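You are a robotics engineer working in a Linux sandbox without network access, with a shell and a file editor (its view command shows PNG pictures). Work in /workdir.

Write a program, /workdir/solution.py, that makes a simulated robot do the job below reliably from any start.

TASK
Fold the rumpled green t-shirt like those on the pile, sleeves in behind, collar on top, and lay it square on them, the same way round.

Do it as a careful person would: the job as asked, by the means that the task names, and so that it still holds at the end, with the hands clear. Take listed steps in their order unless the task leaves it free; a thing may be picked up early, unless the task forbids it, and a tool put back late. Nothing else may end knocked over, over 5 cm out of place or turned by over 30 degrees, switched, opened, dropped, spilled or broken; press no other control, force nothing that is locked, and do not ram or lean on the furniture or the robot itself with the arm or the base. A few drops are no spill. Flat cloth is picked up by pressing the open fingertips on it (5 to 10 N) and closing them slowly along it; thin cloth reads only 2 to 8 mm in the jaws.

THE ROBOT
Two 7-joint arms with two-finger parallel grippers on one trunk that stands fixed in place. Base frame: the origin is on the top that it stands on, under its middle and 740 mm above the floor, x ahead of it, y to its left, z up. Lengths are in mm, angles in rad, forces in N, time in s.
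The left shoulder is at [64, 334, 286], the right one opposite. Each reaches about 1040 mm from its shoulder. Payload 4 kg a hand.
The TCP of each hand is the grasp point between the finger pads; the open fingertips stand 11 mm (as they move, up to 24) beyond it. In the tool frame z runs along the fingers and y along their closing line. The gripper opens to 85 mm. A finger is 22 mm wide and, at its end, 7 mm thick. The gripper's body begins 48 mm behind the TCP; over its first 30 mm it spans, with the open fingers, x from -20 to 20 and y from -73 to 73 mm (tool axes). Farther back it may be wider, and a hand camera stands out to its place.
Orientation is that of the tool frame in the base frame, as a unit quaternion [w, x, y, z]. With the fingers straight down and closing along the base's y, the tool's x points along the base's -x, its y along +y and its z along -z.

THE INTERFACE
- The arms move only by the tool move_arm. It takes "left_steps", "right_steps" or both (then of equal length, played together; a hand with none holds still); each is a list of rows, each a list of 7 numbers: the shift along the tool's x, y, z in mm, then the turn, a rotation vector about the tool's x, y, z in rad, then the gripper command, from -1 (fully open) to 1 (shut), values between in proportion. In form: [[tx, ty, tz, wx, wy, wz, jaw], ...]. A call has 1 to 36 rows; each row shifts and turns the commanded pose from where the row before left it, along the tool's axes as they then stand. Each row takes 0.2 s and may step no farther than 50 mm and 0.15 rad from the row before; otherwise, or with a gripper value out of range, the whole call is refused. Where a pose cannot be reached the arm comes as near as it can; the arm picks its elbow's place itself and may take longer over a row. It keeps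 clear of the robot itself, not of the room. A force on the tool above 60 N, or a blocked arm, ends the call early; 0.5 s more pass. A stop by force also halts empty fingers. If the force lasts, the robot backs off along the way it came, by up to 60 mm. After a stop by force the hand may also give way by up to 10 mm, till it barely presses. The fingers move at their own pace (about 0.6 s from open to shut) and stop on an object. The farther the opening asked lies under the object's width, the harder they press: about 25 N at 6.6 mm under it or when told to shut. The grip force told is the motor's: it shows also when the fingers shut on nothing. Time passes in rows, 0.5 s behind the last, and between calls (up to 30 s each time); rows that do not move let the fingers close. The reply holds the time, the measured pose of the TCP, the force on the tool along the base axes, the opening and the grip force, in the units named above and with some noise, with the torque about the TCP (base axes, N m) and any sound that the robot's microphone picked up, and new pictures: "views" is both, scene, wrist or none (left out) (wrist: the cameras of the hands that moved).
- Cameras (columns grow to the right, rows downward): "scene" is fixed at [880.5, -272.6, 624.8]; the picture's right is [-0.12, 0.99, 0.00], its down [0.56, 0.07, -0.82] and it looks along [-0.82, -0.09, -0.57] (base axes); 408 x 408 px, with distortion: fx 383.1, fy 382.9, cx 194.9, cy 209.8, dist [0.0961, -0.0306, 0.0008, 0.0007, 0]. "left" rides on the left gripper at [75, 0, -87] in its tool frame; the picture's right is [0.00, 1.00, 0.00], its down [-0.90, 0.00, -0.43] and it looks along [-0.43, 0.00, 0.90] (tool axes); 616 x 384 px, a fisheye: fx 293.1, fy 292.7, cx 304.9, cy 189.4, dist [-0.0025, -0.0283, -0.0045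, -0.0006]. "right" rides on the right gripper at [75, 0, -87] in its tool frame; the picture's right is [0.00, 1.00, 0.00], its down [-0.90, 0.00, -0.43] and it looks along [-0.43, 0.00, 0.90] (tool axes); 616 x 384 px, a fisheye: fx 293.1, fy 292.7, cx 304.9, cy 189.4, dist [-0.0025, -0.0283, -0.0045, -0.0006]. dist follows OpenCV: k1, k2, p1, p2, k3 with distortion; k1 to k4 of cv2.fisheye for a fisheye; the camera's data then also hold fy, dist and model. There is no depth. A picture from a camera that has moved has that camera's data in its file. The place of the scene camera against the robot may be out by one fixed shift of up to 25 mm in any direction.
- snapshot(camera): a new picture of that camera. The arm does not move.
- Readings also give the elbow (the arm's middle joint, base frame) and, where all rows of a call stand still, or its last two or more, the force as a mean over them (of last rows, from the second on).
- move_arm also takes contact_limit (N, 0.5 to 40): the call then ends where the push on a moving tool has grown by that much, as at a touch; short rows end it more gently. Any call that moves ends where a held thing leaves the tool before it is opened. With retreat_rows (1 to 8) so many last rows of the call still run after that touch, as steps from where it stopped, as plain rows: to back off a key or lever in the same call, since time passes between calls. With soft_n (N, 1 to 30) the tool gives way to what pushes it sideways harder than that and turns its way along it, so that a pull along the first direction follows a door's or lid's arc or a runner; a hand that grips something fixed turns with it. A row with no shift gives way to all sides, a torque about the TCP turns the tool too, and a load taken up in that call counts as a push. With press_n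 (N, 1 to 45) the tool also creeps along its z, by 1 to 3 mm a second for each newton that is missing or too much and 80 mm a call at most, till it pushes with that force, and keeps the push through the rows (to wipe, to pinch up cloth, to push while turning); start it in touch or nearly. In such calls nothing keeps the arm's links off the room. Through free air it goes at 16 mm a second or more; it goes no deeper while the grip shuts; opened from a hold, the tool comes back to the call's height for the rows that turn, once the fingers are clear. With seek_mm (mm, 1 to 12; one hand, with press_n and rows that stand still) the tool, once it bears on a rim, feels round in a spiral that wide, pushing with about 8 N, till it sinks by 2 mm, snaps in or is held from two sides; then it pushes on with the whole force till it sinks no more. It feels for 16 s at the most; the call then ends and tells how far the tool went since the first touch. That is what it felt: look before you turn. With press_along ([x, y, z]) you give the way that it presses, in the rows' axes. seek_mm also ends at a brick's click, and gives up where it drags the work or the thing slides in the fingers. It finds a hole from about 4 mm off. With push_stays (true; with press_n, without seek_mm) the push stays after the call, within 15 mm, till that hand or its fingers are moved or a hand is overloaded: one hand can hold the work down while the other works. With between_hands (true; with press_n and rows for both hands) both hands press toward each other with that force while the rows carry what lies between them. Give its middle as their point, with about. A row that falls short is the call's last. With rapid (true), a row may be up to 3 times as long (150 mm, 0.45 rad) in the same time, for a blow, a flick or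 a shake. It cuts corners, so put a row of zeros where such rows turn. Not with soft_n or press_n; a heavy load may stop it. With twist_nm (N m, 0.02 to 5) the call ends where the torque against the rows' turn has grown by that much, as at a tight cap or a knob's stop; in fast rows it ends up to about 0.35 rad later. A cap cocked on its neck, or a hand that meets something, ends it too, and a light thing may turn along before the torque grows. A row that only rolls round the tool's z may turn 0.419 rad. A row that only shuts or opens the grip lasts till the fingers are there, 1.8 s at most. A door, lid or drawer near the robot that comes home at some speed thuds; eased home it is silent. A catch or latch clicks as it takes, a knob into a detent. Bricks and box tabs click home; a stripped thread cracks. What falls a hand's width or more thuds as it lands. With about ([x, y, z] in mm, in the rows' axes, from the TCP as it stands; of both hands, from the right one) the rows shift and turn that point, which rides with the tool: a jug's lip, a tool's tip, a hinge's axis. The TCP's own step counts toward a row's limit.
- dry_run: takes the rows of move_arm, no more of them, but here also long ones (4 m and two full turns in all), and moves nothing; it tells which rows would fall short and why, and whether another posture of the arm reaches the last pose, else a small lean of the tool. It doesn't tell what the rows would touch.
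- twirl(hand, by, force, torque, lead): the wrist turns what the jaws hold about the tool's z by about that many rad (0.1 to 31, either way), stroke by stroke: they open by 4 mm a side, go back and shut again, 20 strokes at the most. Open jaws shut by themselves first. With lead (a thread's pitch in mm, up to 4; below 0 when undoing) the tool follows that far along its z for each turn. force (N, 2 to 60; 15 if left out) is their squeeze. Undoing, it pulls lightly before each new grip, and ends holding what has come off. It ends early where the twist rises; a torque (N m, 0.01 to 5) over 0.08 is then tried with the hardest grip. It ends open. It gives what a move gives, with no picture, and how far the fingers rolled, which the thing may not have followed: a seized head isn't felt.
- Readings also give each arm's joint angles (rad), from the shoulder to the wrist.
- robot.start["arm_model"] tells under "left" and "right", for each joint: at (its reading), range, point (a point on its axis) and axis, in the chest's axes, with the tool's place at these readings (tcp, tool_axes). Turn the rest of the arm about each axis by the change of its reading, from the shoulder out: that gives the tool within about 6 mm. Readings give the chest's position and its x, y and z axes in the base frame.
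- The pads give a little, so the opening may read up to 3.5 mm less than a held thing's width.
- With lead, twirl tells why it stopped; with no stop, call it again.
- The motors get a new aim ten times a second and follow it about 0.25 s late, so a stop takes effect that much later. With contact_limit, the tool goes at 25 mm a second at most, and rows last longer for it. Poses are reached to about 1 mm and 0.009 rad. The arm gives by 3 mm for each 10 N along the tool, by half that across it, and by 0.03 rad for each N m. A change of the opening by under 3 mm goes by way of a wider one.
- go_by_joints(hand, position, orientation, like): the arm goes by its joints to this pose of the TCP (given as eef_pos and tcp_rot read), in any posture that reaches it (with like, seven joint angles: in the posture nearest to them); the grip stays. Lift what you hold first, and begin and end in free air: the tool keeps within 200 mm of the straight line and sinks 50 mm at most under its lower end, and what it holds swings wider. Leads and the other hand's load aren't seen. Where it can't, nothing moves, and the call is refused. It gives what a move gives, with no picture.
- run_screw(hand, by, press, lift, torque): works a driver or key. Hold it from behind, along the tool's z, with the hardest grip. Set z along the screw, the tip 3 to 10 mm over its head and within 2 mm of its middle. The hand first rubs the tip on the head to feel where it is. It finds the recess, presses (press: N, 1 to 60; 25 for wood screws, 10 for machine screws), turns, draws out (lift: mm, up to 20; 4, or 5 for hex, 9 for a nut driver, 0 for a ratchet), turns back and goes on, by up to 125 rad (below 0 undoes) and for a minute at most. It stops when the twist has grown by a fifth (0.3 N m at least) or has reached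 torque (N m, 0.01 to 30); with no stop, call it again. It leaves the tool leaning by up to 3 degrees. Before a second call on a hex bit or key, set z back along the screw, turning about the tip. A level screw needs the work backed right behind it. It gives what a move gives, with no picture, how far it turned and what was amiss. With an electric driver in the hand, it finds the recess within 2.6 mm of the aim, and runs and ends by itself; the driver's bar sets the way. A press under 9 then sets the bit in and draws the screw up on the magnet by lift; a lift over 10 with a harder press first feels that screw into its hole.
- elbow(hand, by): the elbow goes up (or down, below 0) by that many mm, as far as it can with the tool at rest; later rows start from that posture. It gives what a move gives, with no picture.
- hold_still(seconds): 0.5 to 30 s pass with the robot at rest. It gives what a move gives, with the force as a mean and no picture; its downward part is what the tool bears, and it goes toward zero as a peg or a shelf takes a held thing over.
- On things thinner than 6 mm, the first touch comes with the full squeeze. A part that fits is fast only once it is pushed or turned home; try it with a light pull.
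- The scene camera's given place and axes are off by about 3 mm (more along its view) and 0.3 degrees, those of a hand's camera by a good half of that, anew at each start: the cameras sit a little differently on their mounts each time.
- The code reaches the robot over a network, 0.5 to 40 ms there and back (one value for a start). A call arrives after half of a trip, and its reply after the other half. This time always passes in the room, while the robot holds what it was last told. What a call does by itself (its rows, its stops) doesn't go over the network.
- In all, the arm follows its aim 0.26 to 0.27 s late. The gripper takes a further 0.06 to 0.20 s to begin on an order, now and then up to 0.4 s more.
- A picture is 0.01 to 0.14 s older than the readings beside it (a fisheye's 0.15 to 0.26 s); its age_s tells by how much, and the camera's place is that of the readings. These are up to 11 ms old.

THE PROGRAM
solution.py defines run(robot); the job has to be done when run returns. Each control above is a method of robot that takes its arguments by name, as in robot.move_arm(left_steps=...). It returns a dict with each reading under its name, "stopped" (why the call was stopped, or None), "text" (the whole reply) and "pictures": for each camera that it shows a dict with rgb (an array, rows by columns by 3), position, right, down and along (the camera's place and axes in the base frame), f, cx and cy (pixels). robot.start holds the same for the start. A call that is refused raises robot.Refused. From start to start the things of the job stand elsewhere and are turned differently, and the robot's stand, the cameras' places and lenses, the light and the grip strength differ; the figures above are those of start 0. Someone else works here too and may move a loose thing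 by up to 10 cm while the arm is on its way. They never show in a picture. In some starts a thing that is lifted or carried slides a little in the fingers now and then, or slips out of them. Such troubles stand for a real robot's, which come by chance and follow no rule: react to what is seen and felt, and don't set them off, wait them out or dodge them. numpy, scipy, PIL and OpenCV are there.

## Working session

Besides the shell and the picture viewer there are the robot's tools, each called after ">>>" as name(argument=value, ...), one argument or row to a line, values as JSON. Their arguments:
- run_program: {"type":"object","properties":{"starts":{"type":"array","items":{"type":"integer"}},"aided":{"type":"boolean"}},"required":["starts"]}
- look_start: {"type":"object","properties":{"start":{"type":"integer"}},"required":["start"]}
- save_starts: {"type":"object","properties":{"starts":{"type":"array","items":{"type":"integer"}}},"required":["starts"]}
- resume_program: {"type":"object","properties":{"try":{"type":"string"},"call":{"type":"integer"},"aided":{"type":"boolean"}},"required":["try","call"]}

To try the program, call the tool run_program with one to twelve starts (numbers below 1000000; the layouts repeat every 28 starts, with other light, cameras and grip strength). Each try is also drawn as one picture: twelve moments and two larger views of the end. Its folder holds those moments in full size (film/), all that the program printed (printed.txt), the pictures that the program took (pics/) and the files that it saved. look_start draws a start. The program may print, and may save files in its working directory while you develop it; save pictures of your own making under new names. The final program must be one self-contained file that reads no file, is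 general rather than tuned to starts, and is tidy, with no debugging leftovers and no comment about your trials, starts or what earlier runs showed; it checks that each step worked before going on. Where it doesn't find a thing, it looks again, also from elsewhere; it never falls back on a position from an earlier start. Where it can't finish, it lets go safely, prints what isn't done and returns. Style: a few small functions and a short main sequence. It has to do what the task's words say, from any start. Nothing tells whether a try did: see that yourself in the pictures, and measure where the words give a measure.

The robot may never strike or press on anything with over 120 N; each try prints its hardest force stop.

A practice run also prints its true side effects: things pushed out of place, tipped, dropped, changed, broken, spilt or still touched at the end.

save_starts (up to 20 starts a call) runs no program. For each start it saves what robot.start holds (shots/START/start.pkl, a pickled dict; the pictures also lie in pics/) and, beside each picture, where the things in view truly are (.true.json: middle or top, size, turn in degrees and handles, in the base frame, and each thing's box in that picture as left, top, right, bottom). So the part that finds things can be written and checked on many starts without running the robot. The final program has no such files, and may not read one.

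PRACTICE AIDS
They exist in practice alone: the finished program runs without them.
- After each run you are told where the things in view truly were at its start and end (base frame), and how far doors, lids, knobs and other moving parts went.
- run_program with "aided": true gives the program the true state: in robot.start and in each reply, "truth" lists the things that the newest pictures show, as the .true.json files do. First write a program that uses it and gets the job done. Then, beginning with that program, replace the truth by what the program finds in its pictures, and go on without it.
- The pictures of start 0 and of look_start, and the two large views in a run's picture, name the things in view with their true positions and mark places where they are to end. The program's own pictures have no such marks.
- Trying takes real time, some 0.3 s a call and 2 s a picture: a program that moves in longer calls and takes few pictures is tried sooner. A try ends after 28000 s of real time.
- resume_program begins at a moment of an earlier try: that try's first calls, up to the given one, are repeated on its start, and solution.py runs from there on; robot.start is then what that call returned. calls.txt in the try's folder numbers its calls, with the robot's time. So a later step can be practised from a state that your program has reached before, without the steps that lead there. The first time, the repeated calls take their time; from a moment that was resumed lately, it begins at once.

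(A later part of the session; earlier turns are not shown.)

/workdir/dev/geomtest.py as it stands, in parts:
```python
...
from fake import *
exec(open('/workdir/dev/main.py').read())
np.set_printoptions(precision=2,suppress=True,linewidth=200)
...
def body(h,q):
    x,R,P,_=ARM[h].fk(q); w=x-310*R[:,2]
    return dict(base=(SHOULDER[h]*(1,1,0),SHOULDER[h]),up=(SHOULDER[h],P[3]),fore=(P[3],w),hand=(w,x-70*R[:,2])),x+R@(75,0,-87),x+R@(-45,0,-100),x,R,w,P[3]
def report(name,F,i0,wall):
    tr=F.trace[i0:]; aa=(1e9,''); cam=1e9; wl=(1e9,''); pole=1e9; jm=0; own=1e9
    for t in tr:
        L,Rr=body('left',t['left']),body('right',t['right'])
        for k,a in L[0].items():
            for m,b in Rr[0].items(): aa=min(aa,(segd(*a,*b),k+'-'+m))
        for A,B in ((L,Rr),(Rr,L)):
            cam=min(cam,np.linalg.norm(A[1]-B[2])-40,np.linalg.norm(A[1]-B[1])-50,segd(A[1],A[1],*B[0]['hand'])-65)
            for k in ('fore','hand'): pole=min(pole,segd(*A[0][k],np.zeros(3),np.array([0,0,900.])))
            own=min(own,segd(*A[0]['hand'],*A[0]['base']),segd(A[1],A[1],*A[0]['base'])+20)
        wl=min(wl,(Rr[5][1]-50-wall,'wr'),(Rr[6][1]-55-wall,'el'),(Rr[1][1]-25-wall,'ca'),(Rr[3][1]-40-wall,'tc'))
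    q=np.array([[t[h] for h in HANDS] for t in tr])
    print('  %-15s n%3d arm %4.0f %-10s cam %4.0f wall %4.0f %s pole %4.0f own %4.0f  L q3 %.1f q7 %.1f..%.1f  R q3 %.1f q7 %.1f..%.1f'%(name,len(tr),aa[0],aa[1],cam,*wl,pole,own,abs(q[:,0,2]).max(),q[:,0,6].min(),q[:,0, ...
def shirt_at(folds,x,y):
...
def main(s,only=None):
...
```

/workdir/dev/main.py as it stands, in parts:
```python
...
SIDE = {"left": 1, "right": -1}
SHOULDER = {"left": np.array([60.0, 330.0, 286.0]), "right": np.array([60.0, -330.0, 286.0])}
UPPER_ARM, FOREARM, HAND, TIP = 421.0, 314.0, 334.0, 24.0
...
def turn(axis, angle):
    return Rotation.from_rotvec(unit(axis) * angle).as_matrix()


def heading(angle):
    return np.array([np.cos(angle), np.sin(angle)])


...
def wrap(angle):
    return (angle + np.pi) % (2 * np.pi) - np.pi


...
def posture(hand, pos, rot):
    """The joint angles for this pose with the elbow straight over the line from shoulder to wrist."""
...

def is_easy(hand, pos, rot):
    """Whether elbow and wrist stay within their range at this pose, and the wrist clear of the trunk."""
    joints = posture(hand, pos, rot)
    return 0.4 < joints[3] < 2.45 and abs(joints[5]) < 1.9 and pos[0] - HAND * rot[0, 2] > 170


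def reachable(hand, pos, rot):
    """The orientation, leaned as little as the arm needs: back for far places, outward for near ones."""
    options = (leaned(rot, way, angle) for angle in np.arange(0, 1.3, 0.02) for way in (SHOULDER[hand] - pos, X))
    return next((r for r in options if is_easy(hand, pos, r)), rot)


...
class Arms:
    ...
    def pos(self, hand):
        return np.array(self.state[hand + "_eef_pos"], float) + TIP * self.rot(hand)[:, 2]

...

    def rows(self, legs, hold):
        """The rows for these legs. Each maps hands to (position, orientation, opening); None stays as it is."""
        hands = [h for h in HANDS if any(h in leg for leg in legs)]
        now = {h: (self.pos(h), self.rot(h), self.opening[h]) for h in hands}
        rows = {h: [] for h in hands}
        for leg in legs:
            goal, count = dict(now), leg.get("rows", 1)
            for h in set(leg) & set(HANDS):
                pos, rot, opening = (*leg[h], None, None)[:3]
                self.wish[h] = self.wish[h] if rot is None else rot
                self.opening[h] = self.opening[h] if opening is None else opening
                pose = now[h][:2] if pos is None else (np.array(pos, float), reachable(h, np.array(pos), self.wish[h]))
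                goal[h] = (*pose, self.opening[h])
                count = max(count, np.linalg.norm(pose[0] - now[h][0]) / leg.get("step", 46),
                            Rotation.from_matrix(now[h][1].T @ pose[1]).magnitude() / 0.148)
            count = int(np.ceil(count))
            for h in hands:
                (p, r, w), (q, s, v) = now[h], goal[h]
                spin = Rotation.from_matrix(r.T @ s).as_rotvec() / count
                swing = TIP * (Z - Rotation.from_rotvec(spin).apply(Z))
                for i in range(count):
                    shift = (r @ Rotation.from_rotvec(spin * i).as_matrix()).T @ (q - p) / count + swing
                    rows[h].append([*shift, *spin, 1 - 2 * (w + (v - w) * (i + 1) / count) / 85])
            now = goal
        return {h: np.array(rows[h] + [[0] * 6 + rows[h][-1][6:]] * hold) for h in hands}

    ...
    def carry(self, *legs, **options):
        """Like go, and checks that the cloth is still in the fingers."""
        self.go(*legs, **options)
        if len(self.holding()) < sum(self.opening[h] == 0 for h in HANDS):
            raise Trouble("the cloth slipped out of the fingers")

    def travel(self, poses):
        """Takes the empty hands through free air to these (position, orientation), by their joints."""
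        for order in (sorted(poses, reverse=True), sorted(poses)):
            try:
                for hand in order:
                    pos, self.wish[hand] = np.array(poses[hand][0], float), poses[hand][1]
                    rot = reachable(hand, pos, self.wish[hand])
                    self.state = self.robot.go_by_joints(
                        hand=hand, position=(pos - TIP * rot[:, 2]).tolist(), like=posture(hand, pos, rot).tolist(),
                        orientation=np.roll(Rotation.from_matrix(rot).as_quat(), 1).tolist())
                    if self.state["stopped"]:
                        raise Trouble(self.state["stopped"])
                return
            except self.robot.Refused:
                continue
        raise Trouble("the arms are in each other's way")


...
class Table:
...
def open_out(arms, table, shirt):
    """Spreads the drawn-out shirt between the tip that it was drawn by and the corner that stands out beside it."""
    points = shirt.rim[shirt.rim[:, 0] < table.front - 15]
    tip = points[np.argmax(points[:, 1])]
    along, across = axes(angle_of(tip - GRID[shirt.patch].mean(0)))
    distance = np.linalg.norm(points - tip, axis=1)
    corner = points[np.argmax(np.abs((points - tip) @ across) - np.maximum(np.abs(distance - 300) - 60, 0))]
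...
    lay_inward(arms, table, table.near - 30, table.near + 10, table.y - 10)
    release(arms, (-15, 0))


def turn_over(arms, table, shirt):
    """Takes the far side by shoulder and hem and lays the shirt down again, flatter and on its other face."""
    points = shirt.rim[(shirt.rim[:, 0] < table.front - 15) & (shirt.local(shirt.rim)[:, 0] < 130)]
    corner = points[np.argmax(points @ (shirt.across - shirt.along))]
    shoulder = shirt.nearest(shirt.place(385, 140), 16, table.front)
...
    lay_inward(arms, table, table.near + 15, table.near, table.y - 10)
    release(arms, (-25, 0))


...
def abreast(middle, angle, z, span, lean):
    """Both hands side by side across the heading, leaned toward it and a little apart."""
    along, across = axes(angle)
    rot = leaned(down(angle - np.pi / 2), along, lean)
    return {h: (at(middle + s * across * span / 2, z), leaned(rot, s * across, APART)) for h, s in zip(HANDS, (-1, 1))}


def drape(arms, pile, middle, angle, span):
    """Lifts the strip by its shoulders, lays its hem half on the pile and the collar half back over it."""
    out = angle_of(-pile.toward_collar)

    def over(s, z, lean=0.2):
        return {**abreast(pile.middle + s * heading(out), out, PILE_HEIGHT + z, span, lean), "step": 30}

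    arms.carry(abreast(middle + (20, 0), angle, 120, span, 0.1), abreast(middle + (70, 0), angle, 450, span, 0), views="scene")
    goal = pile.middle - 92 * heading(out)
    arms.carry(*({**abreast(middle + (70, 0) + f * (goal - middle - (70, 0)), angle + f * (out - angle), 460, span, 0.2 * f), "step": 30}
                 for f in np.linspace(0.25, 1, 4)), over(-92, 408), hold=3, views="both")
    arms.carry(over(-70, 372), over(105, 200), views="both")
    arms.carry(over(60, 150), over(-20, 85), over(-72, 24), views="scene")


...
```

```bash
cd /workdir; python3 - <<'E'
s=open('dev/main.py').read()
def rep(a,b):
    global s
    assert s.count(a)>=1,a
    s=s.replace(a,b)
def between(a,b,new):
    global s
    i=s.index(a); j=s.index(b,i); s=s[:i]+new+s[j:]
between('def is_easy(','def reachable','''def is_easy(hand, pos, rot):
    """Whether elbow and wrist stay within their range at this pose, and the arm clear of the mast."""
    joints = posture(hand, pos, rot)
    arm = np.linspace(SHOULDER[hand], pos - HAND * rot[:, 2], 12)
    return 0.4 < joints[3] < 2.45 and abs(joints[5]) < 1.9 and np.hypot(arm[:, 0], arm[:, 1]).min() > 130


''')
rep('''        for order in (sorted(poses, reverse=True), sorted(poses)):
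''','''        hands = sorted(poses, reverse=bool(sum(poses[h][0][1] - self.pos(h)[1] for h in poses) < 0))
        for order in (hands, hands[::-1]):
''')
rep('''(np.array(pos, float), reachable(h, np.array(pos), self.wish[h]))''','''self.pose_for(h, np.array(pos, float))''')
rep('''    def rows(self''','''    def pose_for(self, hand, pos):
        """The pose here that is nearest to the wished orientation, without winding the last joint to its end."""
        rot, now = reachable(hand, pos, self.wish[hand]), self.state[hand + "_joint angles"][6]
        spin = now + wrap(posture(hand, pos, rot)[6] - now)
        return pos, rot @ turn(Z, SIDE[hand] * (np.clip(spin, -2.85, 2.85) - spin))

    def rows(self''')
rep('table.near - 30, table.near + 10, table.y - 10)','table.near - 15, table.near + 15, table.y)')
rep('table.near + 15, table.near, table.y - 10)','table.near + 15, table.near, table.y)')
between('    arms.carry(abreast(middle + (20, 0)','    arms.carry(over(-70','''    begin, end = middle + (90, 0), pile.middle + 30 * heading(out)
    arms.carry(abreast(middle + (20, 0), angle, 120, span, 0.1), abreast(begin, angle, 445, span, 0), views="scene")
    arms.carry(*({**abreast(begin + f * (end - begin), angle + f * (out - angle), 455, span, 0), "step": 30}
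                 for f in np.linspace(0.25, 1, 4)), {**over(-92, 408, 0), "step": 20}, hold=3, views="both")
''')
open('dev/main.py','w').write(s)
g=open('dev/geomtest.py').read()
g=g.replace("    q=np.array([[t[h]","    ex=min(body('left',t['left'])[6][0] for t in tr); q=np.array([[t[h]").replace("own %4.0f ","own %4.0f ex %4.0f q6 %.2f").replace("pole,own,abs","pole,own,ex,abs(q[:,:,5]).max(),abs")
open('dev/geomtest.py','w').write(g)
E
time python3 dev/geomtest.py pile `seq 0 27` | grep -v survey
```

```text
0 (257, 152, 11) 487 -670 -262.0
  pile            n129 arm   37 hand-hand  cam  -58 wall  208 wr pole  145 own  153 ex  -52 q6 1.89 L q3 0.7 q7 -1.5..1.8  R q3 0.2 q7 -2.6..0.2
1 (310, 429, 10) 487 -420 -60.0
  pile            n140 arm   38 hand-fore  cam  -31 wall   64 el pole  145 own  201 ex  -78 q6 2.04 L q3 2.1 q7 -1.2..2.4  R q3 0.2 q7 -2.6..-0.3
2 (327, 453, 11) 487 -470 -60.0
  pile            n142 arm   43 hand-hand  cam  -38 wall  114 el pole  150 own  228 ex  -62 q6 2.04 L q3 2.1 q7 -1.4..2.4  R q3 0.2 q7 -2.6..-0.3
3 (307, 368, -25) 487 -470 -64.0
   TROUBLE pile right out of reach row 26 12 0.04 [317.83 443.41 452.85] [253.74 303.59 445.6 ] {'left': array([-1.76,  0.28, -1.69,  1.3 ,  0.19,  1.9 ,  3.05]), 'right': array([ 1.31,  0.84,  0.84,  0.03, -0.79,  1.96, -2.84])}
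  pile            n106 arm   40 hand-fore  cam  -35 wall  113 el pole  152 own  278 ex   11 q6 1.96 L q3 1.7 q7 -1.4..3.1  R q3 0.8 q7 -2.8..-0.3
4 (135, 515, 21) 387 -420 -60.0
   TROUBLE pile right out of reach row 21 10 0.03 [143.62 486.49 455.  ] [224.51 361.06 449.27] {'left': array([ 0.62, -0.7 ,  0.54,  1.57,  0.37,  2.04,  2.2 ]), 'right': array([ 1.3 ,  0.87,  0.32,  0.03, -0.42,  1.81, -2.28])}
  pile            n102 arm   19 hand-fore  cam  -35 wall   64 el pole  124 own  245 ex -156 q6 2.04 L q3 0.5 q7 -1.6..2.2  R q3 0.3 q7 -2.3..-0.3
5 (286, 414, 10) 487 -470 -60.0
  pile            n141 arm   46 hand-hand  cam  -33 wall  114 el pole  136 own  173 ex -103 q6 2.04 L q3 2.2 q7 -1.4..2.3  R q3 0.2 q7 -2.7..-0.3
6 (222, 158, 10) 487 -770 -254.0
  pile            n129 arm   36 hand-hand  cam  -59 wall  316 wr pole  141 own  137 ex  -55 q6 1.89 L q3 0.9 q7 -1.5..2.0  R q3 0.1 q7 -2.7..0.2
7 (315, 450, -8) 487 -470 -60.0
  pile            n145 arm   43 hand-hand  cam  -37 wall  114 el pole  122 own  239 ex  -46 q6 2.04 L q3 2.1 q7 -1.4..2.7  R q3 0.2 q7 -2.8..-0.3
8 (226, 149, 5) 487 -770 -254.0
  pile            n129 arm   32 hand-fore  cam  -61 wall  316 wr pole  136 own  138 ex  -54 q6 1.90 L q3 0.8 q7 -1.5..2.0  R q3 0.2 q7 -2.8..0.2
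9 (288, 501, 19) 487 -470 -60.0
  pile            n141 arm   40 hand-hand  cam  -44 wall  114 el pole  140 own  223 ex -107 q6 2.04 L q3 2.1 q7 -1.4..2.5  R q3 0.2 q7 -2.5..-0.3
10 (292, 341, -24) 487 -570 -90.0
   TROUBLE pile right out of reach row 27 10 0.03 [285.42 423.8  452.21] [224.32 283.62 445.53] {'left': array([ 1.07, -0.38,  0.98,  1.44,  0.23,  1.92,  2.87]), 'right': array([ 1.34,  0.83,  0.81,  0.03, -0.76,  2.04, -2.84])}
  pile            n107 arm   38 hand-hand  cam  -42 wall  204 el pole  141 own  278 ex   -6 q6 2.04 L q3 1.4 q7 -1.4..3.1  R q3 0.8 q7 -2.8..-0.2
11 (334, 398, 6) 487 -470 -60.0
  pile            n142 arm   44 hand-fore  cam  -31 wall  114 el pole  154 own  212 ex  -65 q6 1.95 L q3 1.5 q7 -1.4..2.8  R q3 0.2 q7 -2.7..-0.3
12 (283, 143, -27) 487 -770 -290.0
  pile            n131 arm   43 hand-hand  cam  -51 wall  280 wr pole  136 own  186 ex  -31 q6 1.90 L q3 0.2 q7 -1.5..2.1  R q3 0.2 q7 -2.9..0.3
13 (260, 132, -4) 487 -670 -270.0
  pile            n129 arm   33 hand-hand  cam  -60 wall  200 wr pole  143 own  155 ex  -51 q6 1.89 L q3 0.5 q7 -1.5..1.9  R q3 0.2 q7 -2.8..0.2
14 (280, 446, 28) 487 -470 -60.0
  pile            n144 arm   43 hand-hand  cam  -37 wall  114 el pole  155 own  173 ex -127 q6 2.04 L q3 2.2 q7 -1.4..2.2  R q3 0.1 q7 -2.3..-0.3
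15 (295, 402, 4) 487 -420 -60.0
  pile            n138 arm   35 hand-fore  cam  -36 wall   64 el pole  133 own  180 ex  -83 q6 2.04 L q3 2.1 q7 -1.2..2.3  R q3 0.2 q7 -2.8..-0.3
16 (255, 128, 14) 487 -770 -290.0
  pile            n129 arm   40 hand-hand  cam  -55 wall  280 wr pole  140 own  172 ex  -40 q6 1.90 L q3 0.6 q7 -1.5..1.7  R q3 0.1 q7 -2.5..0.3
17 (340, 76, -6) 487 -770 -328.0
  pile            n127 arm   38 hand-fore  cam  -55 wall  242 wr pole  135 own  249 ex    5 q6 1.89 L q3 0.1 q7 -1.5..1.5  R q3 0.2 q7 -2.7..0.4
18 (279, 445, -1) 487 -470 -60.0
   TROUBLE pile right out of reach row 28 16 0.05 [258.04 518.28 452.85] [252.2  361.34 443.23] {'left': array([ 1.17, -0.6 ,  1.01,  1.37,  0.45,  2.04,  2.56]), 'right': array([ 1.31,  0.87,  1.09,  0.03, -1.1 ,  1.81, -2.81])}
  pile            n108 arm   43 hand-hand  cam  -37 wall  114 el pole  153 own  278 ex  -24 q6 2.04 L q3 1.1 q7 -1.4..2.7  R q3 1.1 q7 -2.8..-0.3
19 (292, 473, 11) 487 -470 -60.0
  pile            n146 arm   42 hand-hand  cam  -40 wall  114 el pole  133 own  214 ex  -99 q6 2.04 L q3 2.1 q7 -1.4..2.7  R q3 0.2 q7 -2.7..-0.3
20 (237, 117, -24) 487 -770 -314.0
  pile            n132 arm   45 hand-hand  cam  -50 wall  256 wr pole  135 own  155 ex  -49 q6 1.90 L q3 0.2 q7 -1.5..2.0  R q3 0.2 q7 -2.9..0.3
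21 (238, 542, -15) 487 -420 -60.0
   TROUBLE pile right out of reach row 26 21 0.07 [252.23 613.66 453.57] [211.58 457.25 442.48] {'left': array([ 1.18, -0.56,  1.3 ,  1.2 ,  0.54,  2.04,  2.77]), 'right': array([ 1.42,  0.94,  1.14,  0.03, -1.1 ,  1.55, -2.84])}
  pile            n106 arm   33 hand-hand  cam  -45 wall   64 el pole  124 own  267 ex  -14 q6 2.04 L q3 1.3 q7 -1.2..2.8  R q3 1.1 q7 -2.8..-0.3
22 (305, 362, -21) 487 -470 -66.0
   TROUBLE pile right out of reach row 26 8 0.03 [310.58 437.96 452.84] [256.41 296.49 447.71] {'left': array([-1.83,  0.28, -1.74,  1.32,  0.18,  1.9 ,  3.05]), 'right': array([ 1.29,  0.84,  0.58,  0.03, -0.55,  1.97, -2.84])}
  pile            n106 arm   40 hand-fore  cam  -36 wall  112 el pole  157 own  278 ex   10 q6 1.97 L q3 1.7 q7 -1.4..3.1  R q3 0.6 q7 -2.8..-0.3
23 (292, 416, -10) 487 -470 -60.0
   TROUBLE pile right out of reach row 27 14 0.05 [282.78 491.62 452.83] [254.55 338.42 444.22] {'left': array([ 1.31, -0.62,  0.99,  1.37,  0.47,  2.04,  2.54]), 'right': array([ 1.31,  0.86,  0.99,  0.03, -0.98,  1.87, -2.84])}
  pile            n107 arm   46 hand-hand  cam  -34 wall  114 el pole  153 own  278 ex   -6 q6 2.04 L q3 1.1 q7 -1.4..2.6  R q3 1.0 q7 -2.8..-0.3
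24 (231, 522, 28) 437 -420 -60.0
  pile            n146 arm   12 hand-hand  cam  -43 wall   64 el pole  128 own  198 ex -155 q6 2.04 L q3 2.1 q7 -1.5..2.6  R q3 0.1 q7 -2.3..-0.3
25 (236, 87, -22) 487 -770 -342.0
  pile            n132 arm   47 hand-hand  cam  -48 wall  228 wr pole  122 own  173 ex  -41 q6 1.89 L q3 0.1 q7 -1.5..1.8  R q3 0.3 q7 -2.9..0.4
26 (168, 536, -18) 437 -420 -60.0
   TROUBLE pile right out of reach row 22 10 0.03 [217.4  499.55 455.  ] [224.87 349.66 448.91] {'left': array([ 0.98, -0.63,  0.82,  1.46,  0.41,  2.04,  2.47]), 'right': array([ 1.32,  0.86,  0.44,  0.03, -0.47,  1.84, -2.73])}
  pile            n102 arm   10 hand-hand  cam  -44 wall   64 el pole  146 own  253 ex  -68 q6 2.04 L q3 0.8 q7 -1.5..2.5  R q3 0.4 q7 -2.7..-0.3
27 (288, 416, 32) 487 -470 -60.0
  pile            n135 arm   46 hand-hand  cam  -34 wall  114 el pole  168 own  145 ex -121 q6 2.00 L q3 1.7 q7 -1.4..0.9  R q3 0.1 q7 -2.2..-0.3
real	0m43.772s
user	0m43.429s
sys	0m0.347s
```

```bash
cd /workdir; ls; ls dev; wc dev/main.py; cat dev/main.py
```

```text
dev
pics
runs
shots
solution.py
start0
base.py
dbg.py
e1.py
e10.py
e11.py
e2.py
e3.py
e4.py
e5.py
e6.py
e7.py
e8.py
e9.py
fake.py
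geo.py
geomtest.py
kin.py
m.py
m_a.png
m_b.png
main.py
mont.py
old
p1_motion.py
p2_vision.py
p3_shape.py
t1.py
t2.py
t3.py
v.png
z1.py
  589  3552 27479 dev/main.py
"""Spread a rumpled t-shirt, fold it like those on the pile and lay it on them."""
from collections import namedtuple

import cv2
import numpy as np
from scipy import ndimage
from scipy.spatial.transform import Rotation

HANDS = ("left", "right")
SIDE = {"left": 1, "right": -1}
SHOULDER = {"left": np.array([60.0, 330.0, 286.0]), "right": np.array([60.0, -330.0, 286.0])}
UPPER_ARM, FOREARM, HAND, TIP = 421.0, 314.0, 334.0, 24.0
EASY_CAMERA = {"left": -0.7, "right": 0.5}
X, Y, Z = np.eye(3)

CELL = 2.0
CORNER = np.array([-100.0, -900.0])
GRID = CORNER + CELL * np.stack(np.mgrid[:400, :900], -1)

# The shirt's outline, measured along it from the hem and across it from its middle.
HALF_OUTLINE = np.array([(0, 160), (268, 154), (260, 190), (338, 240), (378, 192), (404, 138), (434, 51)], float)
SHIRT_LENGTH, PRINT_PLACE = 434.0, (305.0, 0.0)
PILE_HEIGHT = 42.0
APART = 0.13

# The fingers close along `way`. With a tilt the inner finger stays on `point` and the outer one sweeps the edge in.
Grip = namedtuple("Grip", "point way opening tilt")
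Packet = namedtuple("Packet", "middle toward_collar patch")


class Trouble(Exception):
    """A step did not work; the hands let go and the shirt is looked at anew."""


# Geometry

def unit(v):
    return np.asarray(v, float) / max(np.linalg.norm(v), 1e-9)


def at(xy, z):
    return np.array([xy[0], xy[1], z], float)


def turn(axis, angle):
    return Rotation.from_rotvec(unit(axis) * angle).as_matrix()


def heading(angle):
    return np.array([np.cos(angle), np.sin(angle)])


def angle_of(v):
    return np.arctan2(v[1], v[0])


def wrap(angle):
    return (angle + np.pi) % (2 * np.pi) - np.pi


def down(camera=0.0):
    """Fingers straight down, with the hand camera standing out toward this heading."""
    return turn(Z, camera) @ np.diag([1.0, -1.0, -1.0])


def leaned(rot, toward, angle):
    """The orientation with the hand's body leaned over in a level direction."""
    return turn(np.cross(Z, at(toward, 0)), angle) @ rot


def posture(hand, pos, rot):
    """The joint angles for this pose with the elbow straight over the line from shoulder to wrist."""
    v = pos - HAND * rot[:, 2] - SHOULDER[hand]
    bend = np.arccos(np.clip((v @ v - UPPER_ARM ** 2 - FOREARM ** 2) / (2 * UPPER_ARM * FOREARM), -1, 1))
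    pitch = np.arctan2(np.hypot(*v[:2]), v[2]) - np.arctan2(FOREARM * np.sin(bend), UPPER_ARM + FOREARM * np.cos(bend))
    wrist = (turn(Z, angle_of(v)) @ turn(Y, pitch + bend)).T @ rot @ turn(Z, np.pi)
    roll, flex, spin = Rotation.from_matrix(wrist).as_euler("ZYZ")
    if abs(roll) > np.pi / 2:
        roll, flex, spin = wrap(roll + np.pi), -flex, wrap(spin + np.pi)
    return np.array([-SIDE[hand] * angle_of(v), pitch, 0, bend, SIDE[hand] * roll, flex, SIDE[hand] * spin])


def is_easy(hand, pos, rot):
    """Whether elbow and wrist stay within their range at this pose, and the arm clear of the mast."""
    joints = posture(hand, pos, rot)
    arm = np.linspace(SHOULDER[hand], pos - HAND * rot[:, 2], 12)
    return 0.4 < joints[3] < 2.45 and abs(joints[5]) < 1.9 and np.hypot(arm[:, 0], arm[:, 1]).min() > 130


def reachable(hand, pos, rot):
    """The orientation, leaned as little as the arm needs: back for far places, outward for near ones."""
    options = (leaned(rot, way, angle) for angle in np.arange(0, 1.3, 0.02) for way in (SHOULDER[hand] - pos, X))
    return next((r for r in options if is_easy(hand, pos, r)), rot)


# Moving

class Arms:
    """Straight-line moves of one or both hands; a position is that of the shut fingers' tips."""

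    def __init__(self, robot):
        self.robot = robot
        self.state = robot.start
        self.opening = {h: 85.0 for h in HANDS}
        self.wish = {h: self.rot(h) for h in HANDS}

    def pos(self, hand):
        return np.array(self.state[hand + "_eef_pos"], float) + TIP * self.rot(hand)[:, 2]

    def rot(self, hand):
        return Rotation.from_quat(np.roll(self.state[hand + "_tcp_rot"], -1)).as_matrix()

    def width(self, hand):
        return self.state[hand + "_gripper_width"]

    def holding(self):
        return [h for h in HANDS if self.opening[h] == 0 and self.width(h) > 0.8]

    def pose_for(self, hand, pos):
        """The pose here that is nearest to the wished orientation, without winding the last joint to its end."""
        rot, now = reachable(hand, pos, self.wish[hand]), self.state[hand + "_joint angles"][6]
        spin = now + wrap(posture(hand, pos, rot)[6] - now)
        return pos, rot @ turn(Z, SIDE[hand] * (np.clip(spin, -2.85, 2.85) - spin))

    def rows(self, legs, hold):
        """The rows for these legs. Each maps hands to (position, orientation, opening); None stays as it is."""
        hands = [h for h in HANDS if any(h in leg for leg in legs)]
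        now = {h: (self.pos(h), self.rot(h), self.opening[h]) for h in hands}
        rows = {h: [] for h in hands}
        for leg in legs:
            goal, count = dict(now), leg.get("rows", 1)
            for h in set(leg) & set(HANDS):
                pos, rot, opening = (*leg[h], None, None)[:3]
                self.wish[h] = self.wish[h] if rot is None else rot
                self.opening[h] = self.opening[h] if opening is None else opening
                pose = now[h][:2] if pos is None else self.pose_for(h, np.array(pos, float))
                goal[h] = (*pose, self.opening[h])
                count = max(count, np.linalg.norm(pose[0] - now[h][0]) / leg.get("step", 46),
                            Rotation.from_matrix(now[h][1].T @ pose[1]).magnitude() / 0.148)
            count = int(np.ceil(count))
            for h in hands:
                (p, r, w), (q, s, v) = now[h], goal[h]
                spin = Rotation.from_matrix(r.T @ s).as_rotvec() / count
                swing = TIP * (Z - Rotation.from_rotvec(spin).apply(Z))
                for i in range(count):
                    shift = (r @ Rotation.from_rotvec(spin * i).as_matrix()).T @ (q - p) / count + swing
                    rows[h].append([*shift, *spin, 1 - 2 * (w + (v - w) * (i + 1) / count) / 85])
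            now = goal
        return {h: np.array(rows[h] + [[0] * 6 + rows[h][-1][6:]] * hold) for h in hands}

    def go(self, *legs, hold=0, **options):
        """Plays the legs; a stop that was not asked for is trouble."""
        rows = self.rows(legs, hold)
        for i in range(0, max(map(len, rows.values())), 36):
            self.state = self.robot.move_arm(**{h + "_steps": r[i:i + 36].tolist() for h, r in rows.items()}, **options)
            if "contact_limit" in options:
                break
            if self.state["stopped"] or "out of reach" in self.state["text"]:
                raise Trouble(self.state["stopped"] or "a place was out of reach")

    def carry(self, *legs, **options):
        """Like go, and checks that the cloth is still in the fingers."""
        self.go(*legs, **options)
        if len(self.holding()) < sum(self.opening[h] == 0 for h in HANDS):
            raise Trouble("the cloth slipped out of the fingers")

    def travel(self, poses):
        """Takes the empty hands through free air to these (position, orientation), by their joints."""
        hands = sorted(poses, reverse=bool(sum(poses[h][0][1] - self.pos(h)[1] for h in poses) < 0))
        for order in (hands, hands[::-1]):
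            try:
                for hand in order:
                    pos, self.wish[hand] = np.array(poses[hand][0], float), poses[hand][1]
                    rot = reachable(hand, pos, self.wish[hand])
                    self.state = self.robot.go_by_joints(
                        hand=hand, position=(pos - TIP * rot[:, 2]).tolist(), like=posture(hand, pos, rot).tolist(),
                        orientation=np.roll(Rotation.from_matrix(rot).as_quat(), 1).tolist())
                    if self.state["stopped"]:
                        raise Trouble(self.state["stopped"])
                return
            except self.robot.Refused:
                continue
        raise Trouble("the arms are in each other's way")


def pinch(arms, grips, apart=0.0):
    """Presses the open fingers on the cloth and closes them slowly; `apart` leans the hands away from each other."""
    middle = np.mean([grip.point for grip in grips.values()], axis=0)
    start, above = {}, {}
    for h, (point, way, opening, tilt) in grips.items():
        camera = EASY_CAMERA[h] + wrap(2 * (angle_of(way) + np.pi / 2 - EASY_CAMERA[h])) / 2
        start[h] = point + way * (opening / 2 if tilt else 0)
        above[h] = (at(start[h], 110), leaned(leaned(down(camera), way, tilt), point - middle, apart))
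    arms.travel(above)
    arms.go({h: (at(start[h], 50), None, g.opening) for h, g in grips.items()},
            {h: (at(start[h], 5 + g.tilt * g.opening / 2 + 11 * apart),) for h, g in grips.items()})
    shut = {h: (arms.pos(h) + at(g.point - start[h], -g.tilt * g.opening / 4), None, 0) for h, g in grips.items()}
    arms.go({**{h: (None,) for h in grips}, "rows": 4}, {**shut, "rows": 8}, hold=1, press_n=7)
    if len(arms.holding()) < len(grips):
        raise Trouble("the fingers shut on nothing")


def release(arms, wipe):
    """Opens the fingers, strokes the held end down and lifts the hands."""
    hands = [h for h in HANDS if arms.opening[h] == 0]
    arms.go({h: (None, None, 26) for h in hands}, hold=1)
    arms.go({h: (arms.pos(h) + at(wipe, 6),) for h in hands}, {h: (arms.pos(h) + at(wipe, 90),) for h in hands})


# Seeing

def pixels(picture, points):
    """Where points of the base frame lie in a hand camera's picture, and whether they can be seen."""
    d = points - picture["position"]
    x, y, z = d @ picture["right"], d @ picture["down"], d @ picture["along"]
    r = np.hypot(x, y) + 1e-9
    theta = np.arctan2(r, z)
    scale = theta * np.polyval([*picture["dist"][3::-1], 1], theta ** 2) / r
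    x, y = x * scale, y * scale
    u, v = picture["f"] * x + picture["cx"], picture["fy"] * y + picture["cy"]
    rows, cols = picture["rgb"].shape[:2]
    fingers = ((y > 0.09) & (np.abs(x) > 0.29)) | (y > 0.53)
    seen = (theta < 1.0) & (u > 1) & (u < cols - 2) & (v > 1) & (v < rows - 2) & ~fingers
    return u.astype(np.float32), v.astype(np.float32), seen


class View:
    """The plane at height z seen from above, each cell taken from the nearest camera that shows it."""

    def __init__(self, pictures, z=5.0):
        points = np.dstack([GRID, np.full(GRID.shape[:2], z)])
        self.rgb = np.zeros(points.shape, np.uint8)
        nearest = np.full(points.shape[:2], np.inf)
        for picture in pictures:
            u, v, seen = pixels(picture, points)
            distance = np.linalg.norm(points - picture["position"], axis=-1)
            take = seen & (distance < nearest)
            self.rgb[take] = cv2.remap(np.ascontiguousarray(picture["rgb"]), u, v, cv2.INTER_LINEAR)[take]
            nearest[take] = distance[take]
        self.seen = np.isfinite(nearest)
        r, g, b = np.moveaxis(np.log(cv2.GaussianBlur(self.rgb, (0, 0), 0.7) + 6.0), -1, 0)
        self.yellow = 2 * g - r - b
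        green = ndimage.binary_opening((g - r > 0.1) & (g - b > 0.03) & self.seen)
        if not green.any():
            raise Trouble("no green cloth is in view")
        self.pale = ndimage.binary_opening((np.minimum(r, b) > np.median(g[green]) - 0.05) & (g - r > -0.12) & ~green)
        self.cloth = ndimage.binary_fill_holes(ndimage.binary_closing(green, iterations=2))

    def patches(self, without=False):
        """The pieces of green cloth, largest first."""
        labels, count = ndimage.label(self.cloth & ~np.asarray(without))
        found = [labels == i for i in range(1, count + 1) if area(labels == i) > 8000]
        return sorted(found, key=area, reverse=True)


def area(patch):
    return np.count_nonzero(patch) * CELL ** 2


def sample(image, points):
    cells = np.clip(np.rint((points - CORNER) / CELL).astype(int), 0, np.array(image.shape[:2]) - 1)
    return image[cells[..., 0], cells[..., 1]]


def depth_in(patch):
    """How far each cell lies inside the patch's rim; below zero outside."""
    return CELL * (ndimage.distance_transform_edt(patch) - ndimage.distance_transform_edt(~patch))


def resampled(polygon, step):
    closed = np.vstack([polygon, polygon[:1]])
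    run_ = np.r_[0, np.cumsum(np.linalg.norm(np.diff(closed, axis=0), axis=1))]
    return np.stack([np.interp(np.arange(0, run_[-1], step), run_, closed[:, i]) for i in (0, 1)], -1)


def rim(patch):
    """Evenly spaced points around a patch."""
    contour = max(cv2.findContours(patch.astype(np.uint8), cv2.RETR_EXTERNAL, cv2.CHAIN_APPROX_NONE)[0], key=len)
    return resampled(ndimage.gaussian_filter1d(CORNER + CELL * contour[:, 0, ::-1], 1.0, axis=0, mode="wrap"), 2.0)


def first_rise(profile, places):
    """The place at which the table's colour first gives way to a yellower one."""
    known = np.isfinite(profile)
    profile, places = ndimage.median_filter(profile[known], 5), places[known]
    rise = np.array([profile[i + 2:i + 12].min() - np.median(profile[i - 12:i - 2]) for i in range(12, len(profile) - 12)])
    if not len(rise) or rise.max() < 0.1:
        raise Trouble("the table's edges are not in view")
    first = np.argmax(rise > max(0.1, 0.5 * rise.max()))
    return places[12 + first + int(np.argmax(np.gradient(profile)[12 + first:24 + first]))]


def table_edges(view):
    """The x of the table's front edge and the y of the wall at its right end."""
    bare = np.ma.array(view.yellow, mask=~view.seen | ndimage.binary_dilation(view.cloth, iterations=8))
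    x, y = GRID[:, 0, 0], GRID[0, :, 1]
    front = first_rise(np.ma.median(bare[x > 250][:, np.abs(y - 50) < 300], axis=1).filled(np.nan), x[x > 250])
    rows = bare[(x > 180) & (x < front - 10)][:, y < -250]
    return front, first_rise(np.ma.median(rows, axis=0).filled(np.nan)[::-1], y[y < -250][::-1])


def print_on(view, patch):
    """The cells of the pale print that lie within a patch's hull."""
    hull = np.zeros(patch.shape, np.uint8)
    cv2.fillConvexPoly(hull, cv2.convexHull(np.argwhere(patch)[:, ::-1].astype(np.int32)), 1)
    return view.pale & ndimage.binary_erosion(hull, iterations=8)


def find_packet(view):
    """The folded shirt in view that lies print up."""
    patch = max(view.patches(), key=lambda p: area(print_on(view, p)) * (area(p) < 70000), default=None)
    if patch is None or area(print_on(view, patch)) < 400:
        raise Trouble("the pile is not in view")
    middle, size, degrees = cv2.minAreaRect(GRID[patch].astype(np.float32))
    along = heading(np.radians(degrees) + (np.pi / 2 if size[0] < size[1] else 0))
    if (GRID[print_on(view, patch)].mean(0) - middle) @ along > 0:
        along = -along
    return Packet(np.array(middle), along, patch)


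def outline(folds):
    """The outline of the shirt with none, the near one or both of its sides folded in."""
    points = np.vstack([HALF_OUTLINE, HALF_OUTLINE[::-1] * (1, -1)])
    points[:, 1] = np.clip(points[:, 1], -90 if folds > 0 else -999, 90 if folds > 1 else 999)
    return resampled(points, 12.0)


def axes(angle):
    """The directions along and across a shirt; across is away from the robot when the collar is to its left."""
    return np.array([heading(angle), heading(angle - np.pi / 2)])


class Shirt:
    """The shirt as it lies: its patch, and the pose in which its outline best follows the patch's rim."""

    def __init__(self, view, patch, folds):
        self.patch, self.rim, self.depth = patch, rim(patch), depth_in(patch)
        self.print = GRID[view.pale & patch & (self.depth > 12)]
        self.face_up = len(self.print) * CELL ** 2 > 800
        self.misses = np.minimum(np.abs(self.depth), 20) + 0.1 * np.clip(self.depth, 0, 100)
        self.outline = outline(folds)
        angles = np.pi / 2 + np.arange(-0.6, 0.61, 0.1) if folds else np.arange(0, 6.28, 0.1)
        coarse = sorted((self.fit(GRID[patch].mean(0), a, 96, 8) for a in angles), key=lambda c: c[0])[:6]
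        fine = (self.fit(p, a + d, 10, 2) for _, a, p in coarse for d in np.arange(-0.06, 0.07, 0.015))
        self.miss, self.angle, centre = min(fine, key=lambda c: c[0])
        self.along, self.across = axes(self.angle)
        self.origin = centre - self.outline.mean(0) @ axes(self.angle)

    def fit(self, centre, angle, reach, step):
        middle = self.outline.mean(0)
        shifts = centre + np.stack(np.mgrid[-reach:reach + 1:step, -reach:reach + 1:step], -1).reshape(-1, 2)
        costs = sample(self.misses, shifts[:, None] + (self.outline - middle) @ axes(angle)).mean(1)
        if self.face_up:
            off = np.linalg.norm(shifts + (PRINT_PLACE - middle) @ axes(angle) - self.print.mean(0), axis=1)
            costs += 0.05 * np.clip(off - 35, 0, 200)
        return costs.min(), angle, shifts[costs.argmin()]

    def place(self, v, u):
        return self.origin + v * self.along + u * self.across

    def local(self, points):
        return (points - self.origin) @ axes(self.angle).T

    def ends(self, u):
        """Where the cloth begins and ends along the line at this distance from its middle."""
        return self.span(1, u)

    def sides(self, v):
        """Where the cloth begins and ends across the line at this distance from its hem."""
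        return self.span(0, v)

    def span(self, axis, value):
        points = self.local(GRID[self.patch])
        found = points[np.abs(points[:, axis] - value) < 6, 1 - axis]
        if not len(found):
            raise Trouble("the shirt does not lie as its outline says")
        return found.min(), found.max()

    def nearest(self, point, depth, front):
        """The nearest place that is this deep in the cloth and on the table."""
        points = GRID[(self.depth >= depth) & (GRID[..., 0] < front - 34)]
        return points[np.argmin(np.linalg.norm(points - point, axis=1))]

    def corner(self, tip, depth=34):
        """A grip on a corner or lobe of the rim."""
        near = GRID[self.patch & (np.linalg.norm(GRID - tip, axis=-1) < 60)]
        way = unit(tip - near.mean(0))
        return Grip(tip - depth * way, way, depth + 10, 0.1)


class Table:
    """The table's edges, the pile, and the y of the middle of the free place where the shirt is worked."""

    def __init__(self, pictures):
        self.front, self.wall = table_edges(View(pictures))
        self.pile = find_packet(View(pictures, PILE_HEIGHT))
        self.taken = ndimage.binary_dilation(self.pile.patch, iterations=12)
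        self.y = max(min(-60.0, GRID[self.pile.patch][:, 1].min() - 300), self.wall + 340)
        self.near = max(self.front - 350, 75.0)


def look(arms, left, right):
    """Pictures from both hands, held high over these two y."""
    rot = leaned(down(), X, 0.12)
    arms.travel({"left": ((440, left, 400), rot), "right": ((440, right, 400), rot)})
    arms.go({h: (None, None, 85) for h in HANDS}, hold=1, views="wrist")
    return [arms.state["pictures"][h] for h in HANDS]


def survey(arms):
    """Brings the hands away from the table's ends, unwinding the wrists, and looks over the whole table."""
    arms.go({h: ((420, 200 * SIDE[h], 380), arms.rot(h) @ turn(Z, -0.7 * SIDE[h] * arms.state[h + "_joint angles"][6]))
             for h in HANDS})
    return Table(look(arms, 300, -150))


def find_shirt(arms, table, folds):
    view = View(look(arms, table.y + 150, table.y - 150))
    patches = view.patches(without=table.taken)
    if not patches:
        raise Trouble("the shirt is not in view")
    return Shirt(view, patches[0], folds)


# Spreading

def drag_out(arms, table, shirt):
    """Lifts the heap by its most outstanding tip and draws it out along the table."""
    points = shirt.rim[shirt.rim[:, 0] < table.front - 25]
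    arm = points - GRID[shirt.patch].mean(0)
    grip = shirt.corner(points[np.argmax(np.linalg.norm(arm, axis=1) + 0.2 * arm[:, 1])])
    arms.travel({"left": ((440, table.y + 500, 400), down())})
    pinch(arms, {"right": grip})
    x = table.front - 190
    arms.carry({"right": (at(grip.point + (30, 0), 150),)},
               {"right": ((400, table.y - 190, 520), down())}, views="scene")
    arms.carry({"right": ((x + 40, table.y - 100, 300),)}, {"right": ((x, table.y + 220, 14),)})
    release(arms, (0, 20))


def lay_inward(arms, table, left_x, right_x, y):
    """Lifts the shirt between both hands, draws its top edge taut and lays it in over the table's edge."""
    span = np.linalg.norm(arms.pos("left") - arms.pos("right"))

    def both(x, z, skew=0):
        return {h: ((x + s * skew / 2, y + s * span / 2, z),) for h, s in zip(HANDS, (1, -1))}

    arms.carry({h: (arms.pos(h) + (10, 0, 100),) for h in HANDS}, both(table.front - 30, 380))
    span += 140
    arms.carry({**both(table.front - 30, 380), "step": 5}, contact_limit=2.5, views="scene")
    span = np.linalg.norm(arms.pos("left") - arms.pos("right")) - 2
    x, skew = (left_x + right_x) / 2, left_x - right_x
    span = np.sqrt(span ** 2 - skew ** 2)
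    arms.carry(both(table.front + 35, 370, skew), both(table.front + 35, 200, skew),
               both(table.front - 130, 75, skew), both(x, 12, skew))


def open_out(arms, table, shirt):
    """Spreads the drawn-out shirt between the tip that it was drawn by and the corner that stands out beside it."""
    points = shirt.rim[shirt.rim[:, 0] < table.front - 15]
    tip = points[np.argmax(points[:, 1])]
    along, across = axes(angle_of(tip - GRID[shirt.patch].mean(0)))
    distance = np.linalg.norm(points - tip, axis=1)
    corner = points[np.argmax(np.abs((points - tip) @ across) - np.maximum(np.abs(distance - 300) - 60, 0))]
    pinch(arms, {"left": shirt.corner(tip), "right": shirt.corner(corner)})
    lay_inward(arms, table, table.near - 15, table.near + 15, table.y)
    release(arms, (-15, 0))


def turn_over(arms, table, shirt):
    """Takes the far side by shoulder and hem and lays the shirt down again, flatter and on its other face."""
    points = shirt.rim[(shirt.rim[:, 0] < table.front - 15) & (shirt.local(shirt.rim)[:, 0] < 130)]
    corner = points[np.argmax(points @ (shirt.across - shirt.along))]
    shoulder = shirt.nearest(shirt.place(385, 140), 16, table.front)
    pinch(arms, {"left": Grip(shoulder, shirt.across, 40, 0), "right": shirt.corner(corner, 30)})
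    lay_inward(arms, table, table.near + 15, table.near, table.y)
    release(arms, (-25, 0))


# Folding

def fold_near_side(arms, table, shirt):
    """Lifts the face-up shirt on its far fold line, so that this side falls behind, and lays it face down."""
    u = shirt.sides(40)[1] - 76
    grips = {"left": Grip(shirt.place(shirt.ends(88)[1] - 15, 88), shirt.across, 40, 0),
             "right": Grip(shirt.place(shirt.ends(u)[0] + 34, u), -shirt.along, 44, 0.1)}
    pinch(arms, grips)
    lay_inward(arms, table, table.front - 282, table.front - 278, max(min(table.y, -160), table.wall + 290))
    release(arms, (-25, 0))


def fold_far_side(arms, table, shirt):
    """Lays the far side and its sleeve over the face-down shirt."""
    places = np.arange(40, 380, 20.0)
    near = np.polyfit(places, [shirt.sides(v)[0] for v in places], 1)
    hinge = shirt.place(0, np.polyval(near, 0) + 174)
    outward = axes(angle_of(shirt.place(420, np.polyval(near, 420) + 192) - hinge))[1]
    u = shirt.sides(40)[1]
    hem = shirt.place(shirt.ends(u - 20)[0] + 16, u - 26)
    points = shirt.local(shirt.rim[shirt.rim[:, 0] < table.front - 28])
    points = points[(points[:, 0] > 330) & (points[:, 1] < 215)]
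    sleeve = shirt.place(*points[np.argmax(points[:, 1] + points[:, 0])] - (18, 0))
    pinch(arms, {"left": Grip(sleeve, shirt.across, 36, 0), "right": Grip(hem, shirt.across, 34, 0.1)})
    held, rots = {"left": sleeve - 16 * outward, "right": hem}, dict(arms.wish)
    radius = {h: (held[h] - hinge) @ outward for h in HANDS}
    arms.carry(*({"step": 30, **{h: (at(held[h] - outward * radius[h] * (1 - np.cos(a)), 12 + 0.8 * radius[h] * np.sin(a)),
                                     leaned(rots[h], -outward, 0.08 * a)) for h in HANDS}}
                 for a in np.linspace(0.6, np.pi, 6)))
    release(arms, -35 * outward)


def find_pile(arms, table):
    y = table.pile.middle[1]
    return find_packet(View(look(arms, y, min(y - 300, 0))[:1], PILE_HEIGHT))


def abreast(middle, angle, z, span, lean):
    """Both hands side by side across the heading, leaned toward it and a little apart."""
    along, across = axes(angle)
    rot = leaned(down(angle - np.pi / 2), along, lean)
    return {h: (at(middle + s * across * span / 2, z), leaned(rot, s * across, APART)) for h, s in zip(HANDS, (-1, 1))}


def drape(arms, pile, middle, angle, span):
    """Lifts the strip by its shoulders, lays its hem half on the pile and the collar half back over it."""
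    out = angle_of(-pile.toward_collar)

    def over(s, z, lean=0.2):
        return {**abreast(pile.middle + s * heading(out), out, PILE_HEIGHT + z, span, lean), "step": 30}

    begin, end = middle + (90, 0), pile.middle + 30 * heading(out)
    arms.carry(abreast(middle + (20, 0), angle, 120, span, 0.1), abreast(begin, angle, 445, span, 0), views="scene")
    arms.carry(*({**abreast(begin + f * (end - begin), angle + f * (out - angle), 455, span, 0), "step": 30}
                 for f in np.linspace(0.25, 1, 4)), {**over(-92, 408, 0), "step": 20}, hold=3, views="both")
    arms.carry(over(-70, 372), over(105, 200), views="both")
    arms.carry(over(60, 150), over(-20, 85), over(-72, 24), views="scene")


def lay_on_pile(arms, table, shirt):
    """Takes the folded strip by both shoulders and lays it, folded in half, on the pile."""
    pile = find_pile(arms, table)
    u, span = np.mean(shirt.sides(380)), 146
    v = np.mean([shirt.ends(u + s * span / 2)[1] for s in (1, -1)]) - 38
    middle = shirt.place(v, u)
    spots = abreast(middle, shirt.angle, 0, span, 0)
    pinch(arms, {h: Grip(spots[h][0][:2], shirt.along, 50, 0.15) for h in HANDS}, APART)
    drape(arms, pile, middle, shirt.angle, span)
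    release(arms, 45 * pile.toward_collar)


def let_go(arms, table):
    """Lays down on the free part of the table what is still held, and raises the open hands."""
    held = arms.holding()
    if held:
        shift = (table.front - 240, table.y) - np.mean([arms.pos(h)[:2] for h in held], axis=0)
        arms.go({h: (at(arms.pos(h)[:2] + shift, 30),) for h in held})
    arms.go({h: (None, None, 40) for h in HANDS}, hold=1)
    arms.go({h: (at(arms.pos(h), max(arms.pos(h)[2], 130)),) for h in HANDS})


def next_step(shirt, last):
    """The step that suits the shirt as it lies."""
    if last is fold_far_side and shirt.miss < 9:
        return lay_on_pile
    if last is fold_near_side and shirt.miss < 10:
        return fold_far_side
    if last is drag_out:
        return open_out
    if shirt.miss < 14 and area(shirt.patch) > 85000 and shirt.along[1] > 0.7:
        return fold_near_side if shirt.face_up and shirt.miss < 8.5 and last is turn_over else turn_over
    return drag_out


def run(robot):
    arms = Arms(robot)
    table = survey(arms)
    last = None
    for _ in range(10):
        try:
            shirt = find_shirt(arms, table, {fold_near_side: 1, fold_far_side: 2}.get(last, 0))
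            step = next_step(shirt, last)
            step(arms, table, shirt)
            last = step
            if step is lay_on_pile:
                find_pile(arms, table)
                return
        except Trouble as trouble:
            print("Starting the step again:", trouble)
            let_go(arms, table)
```

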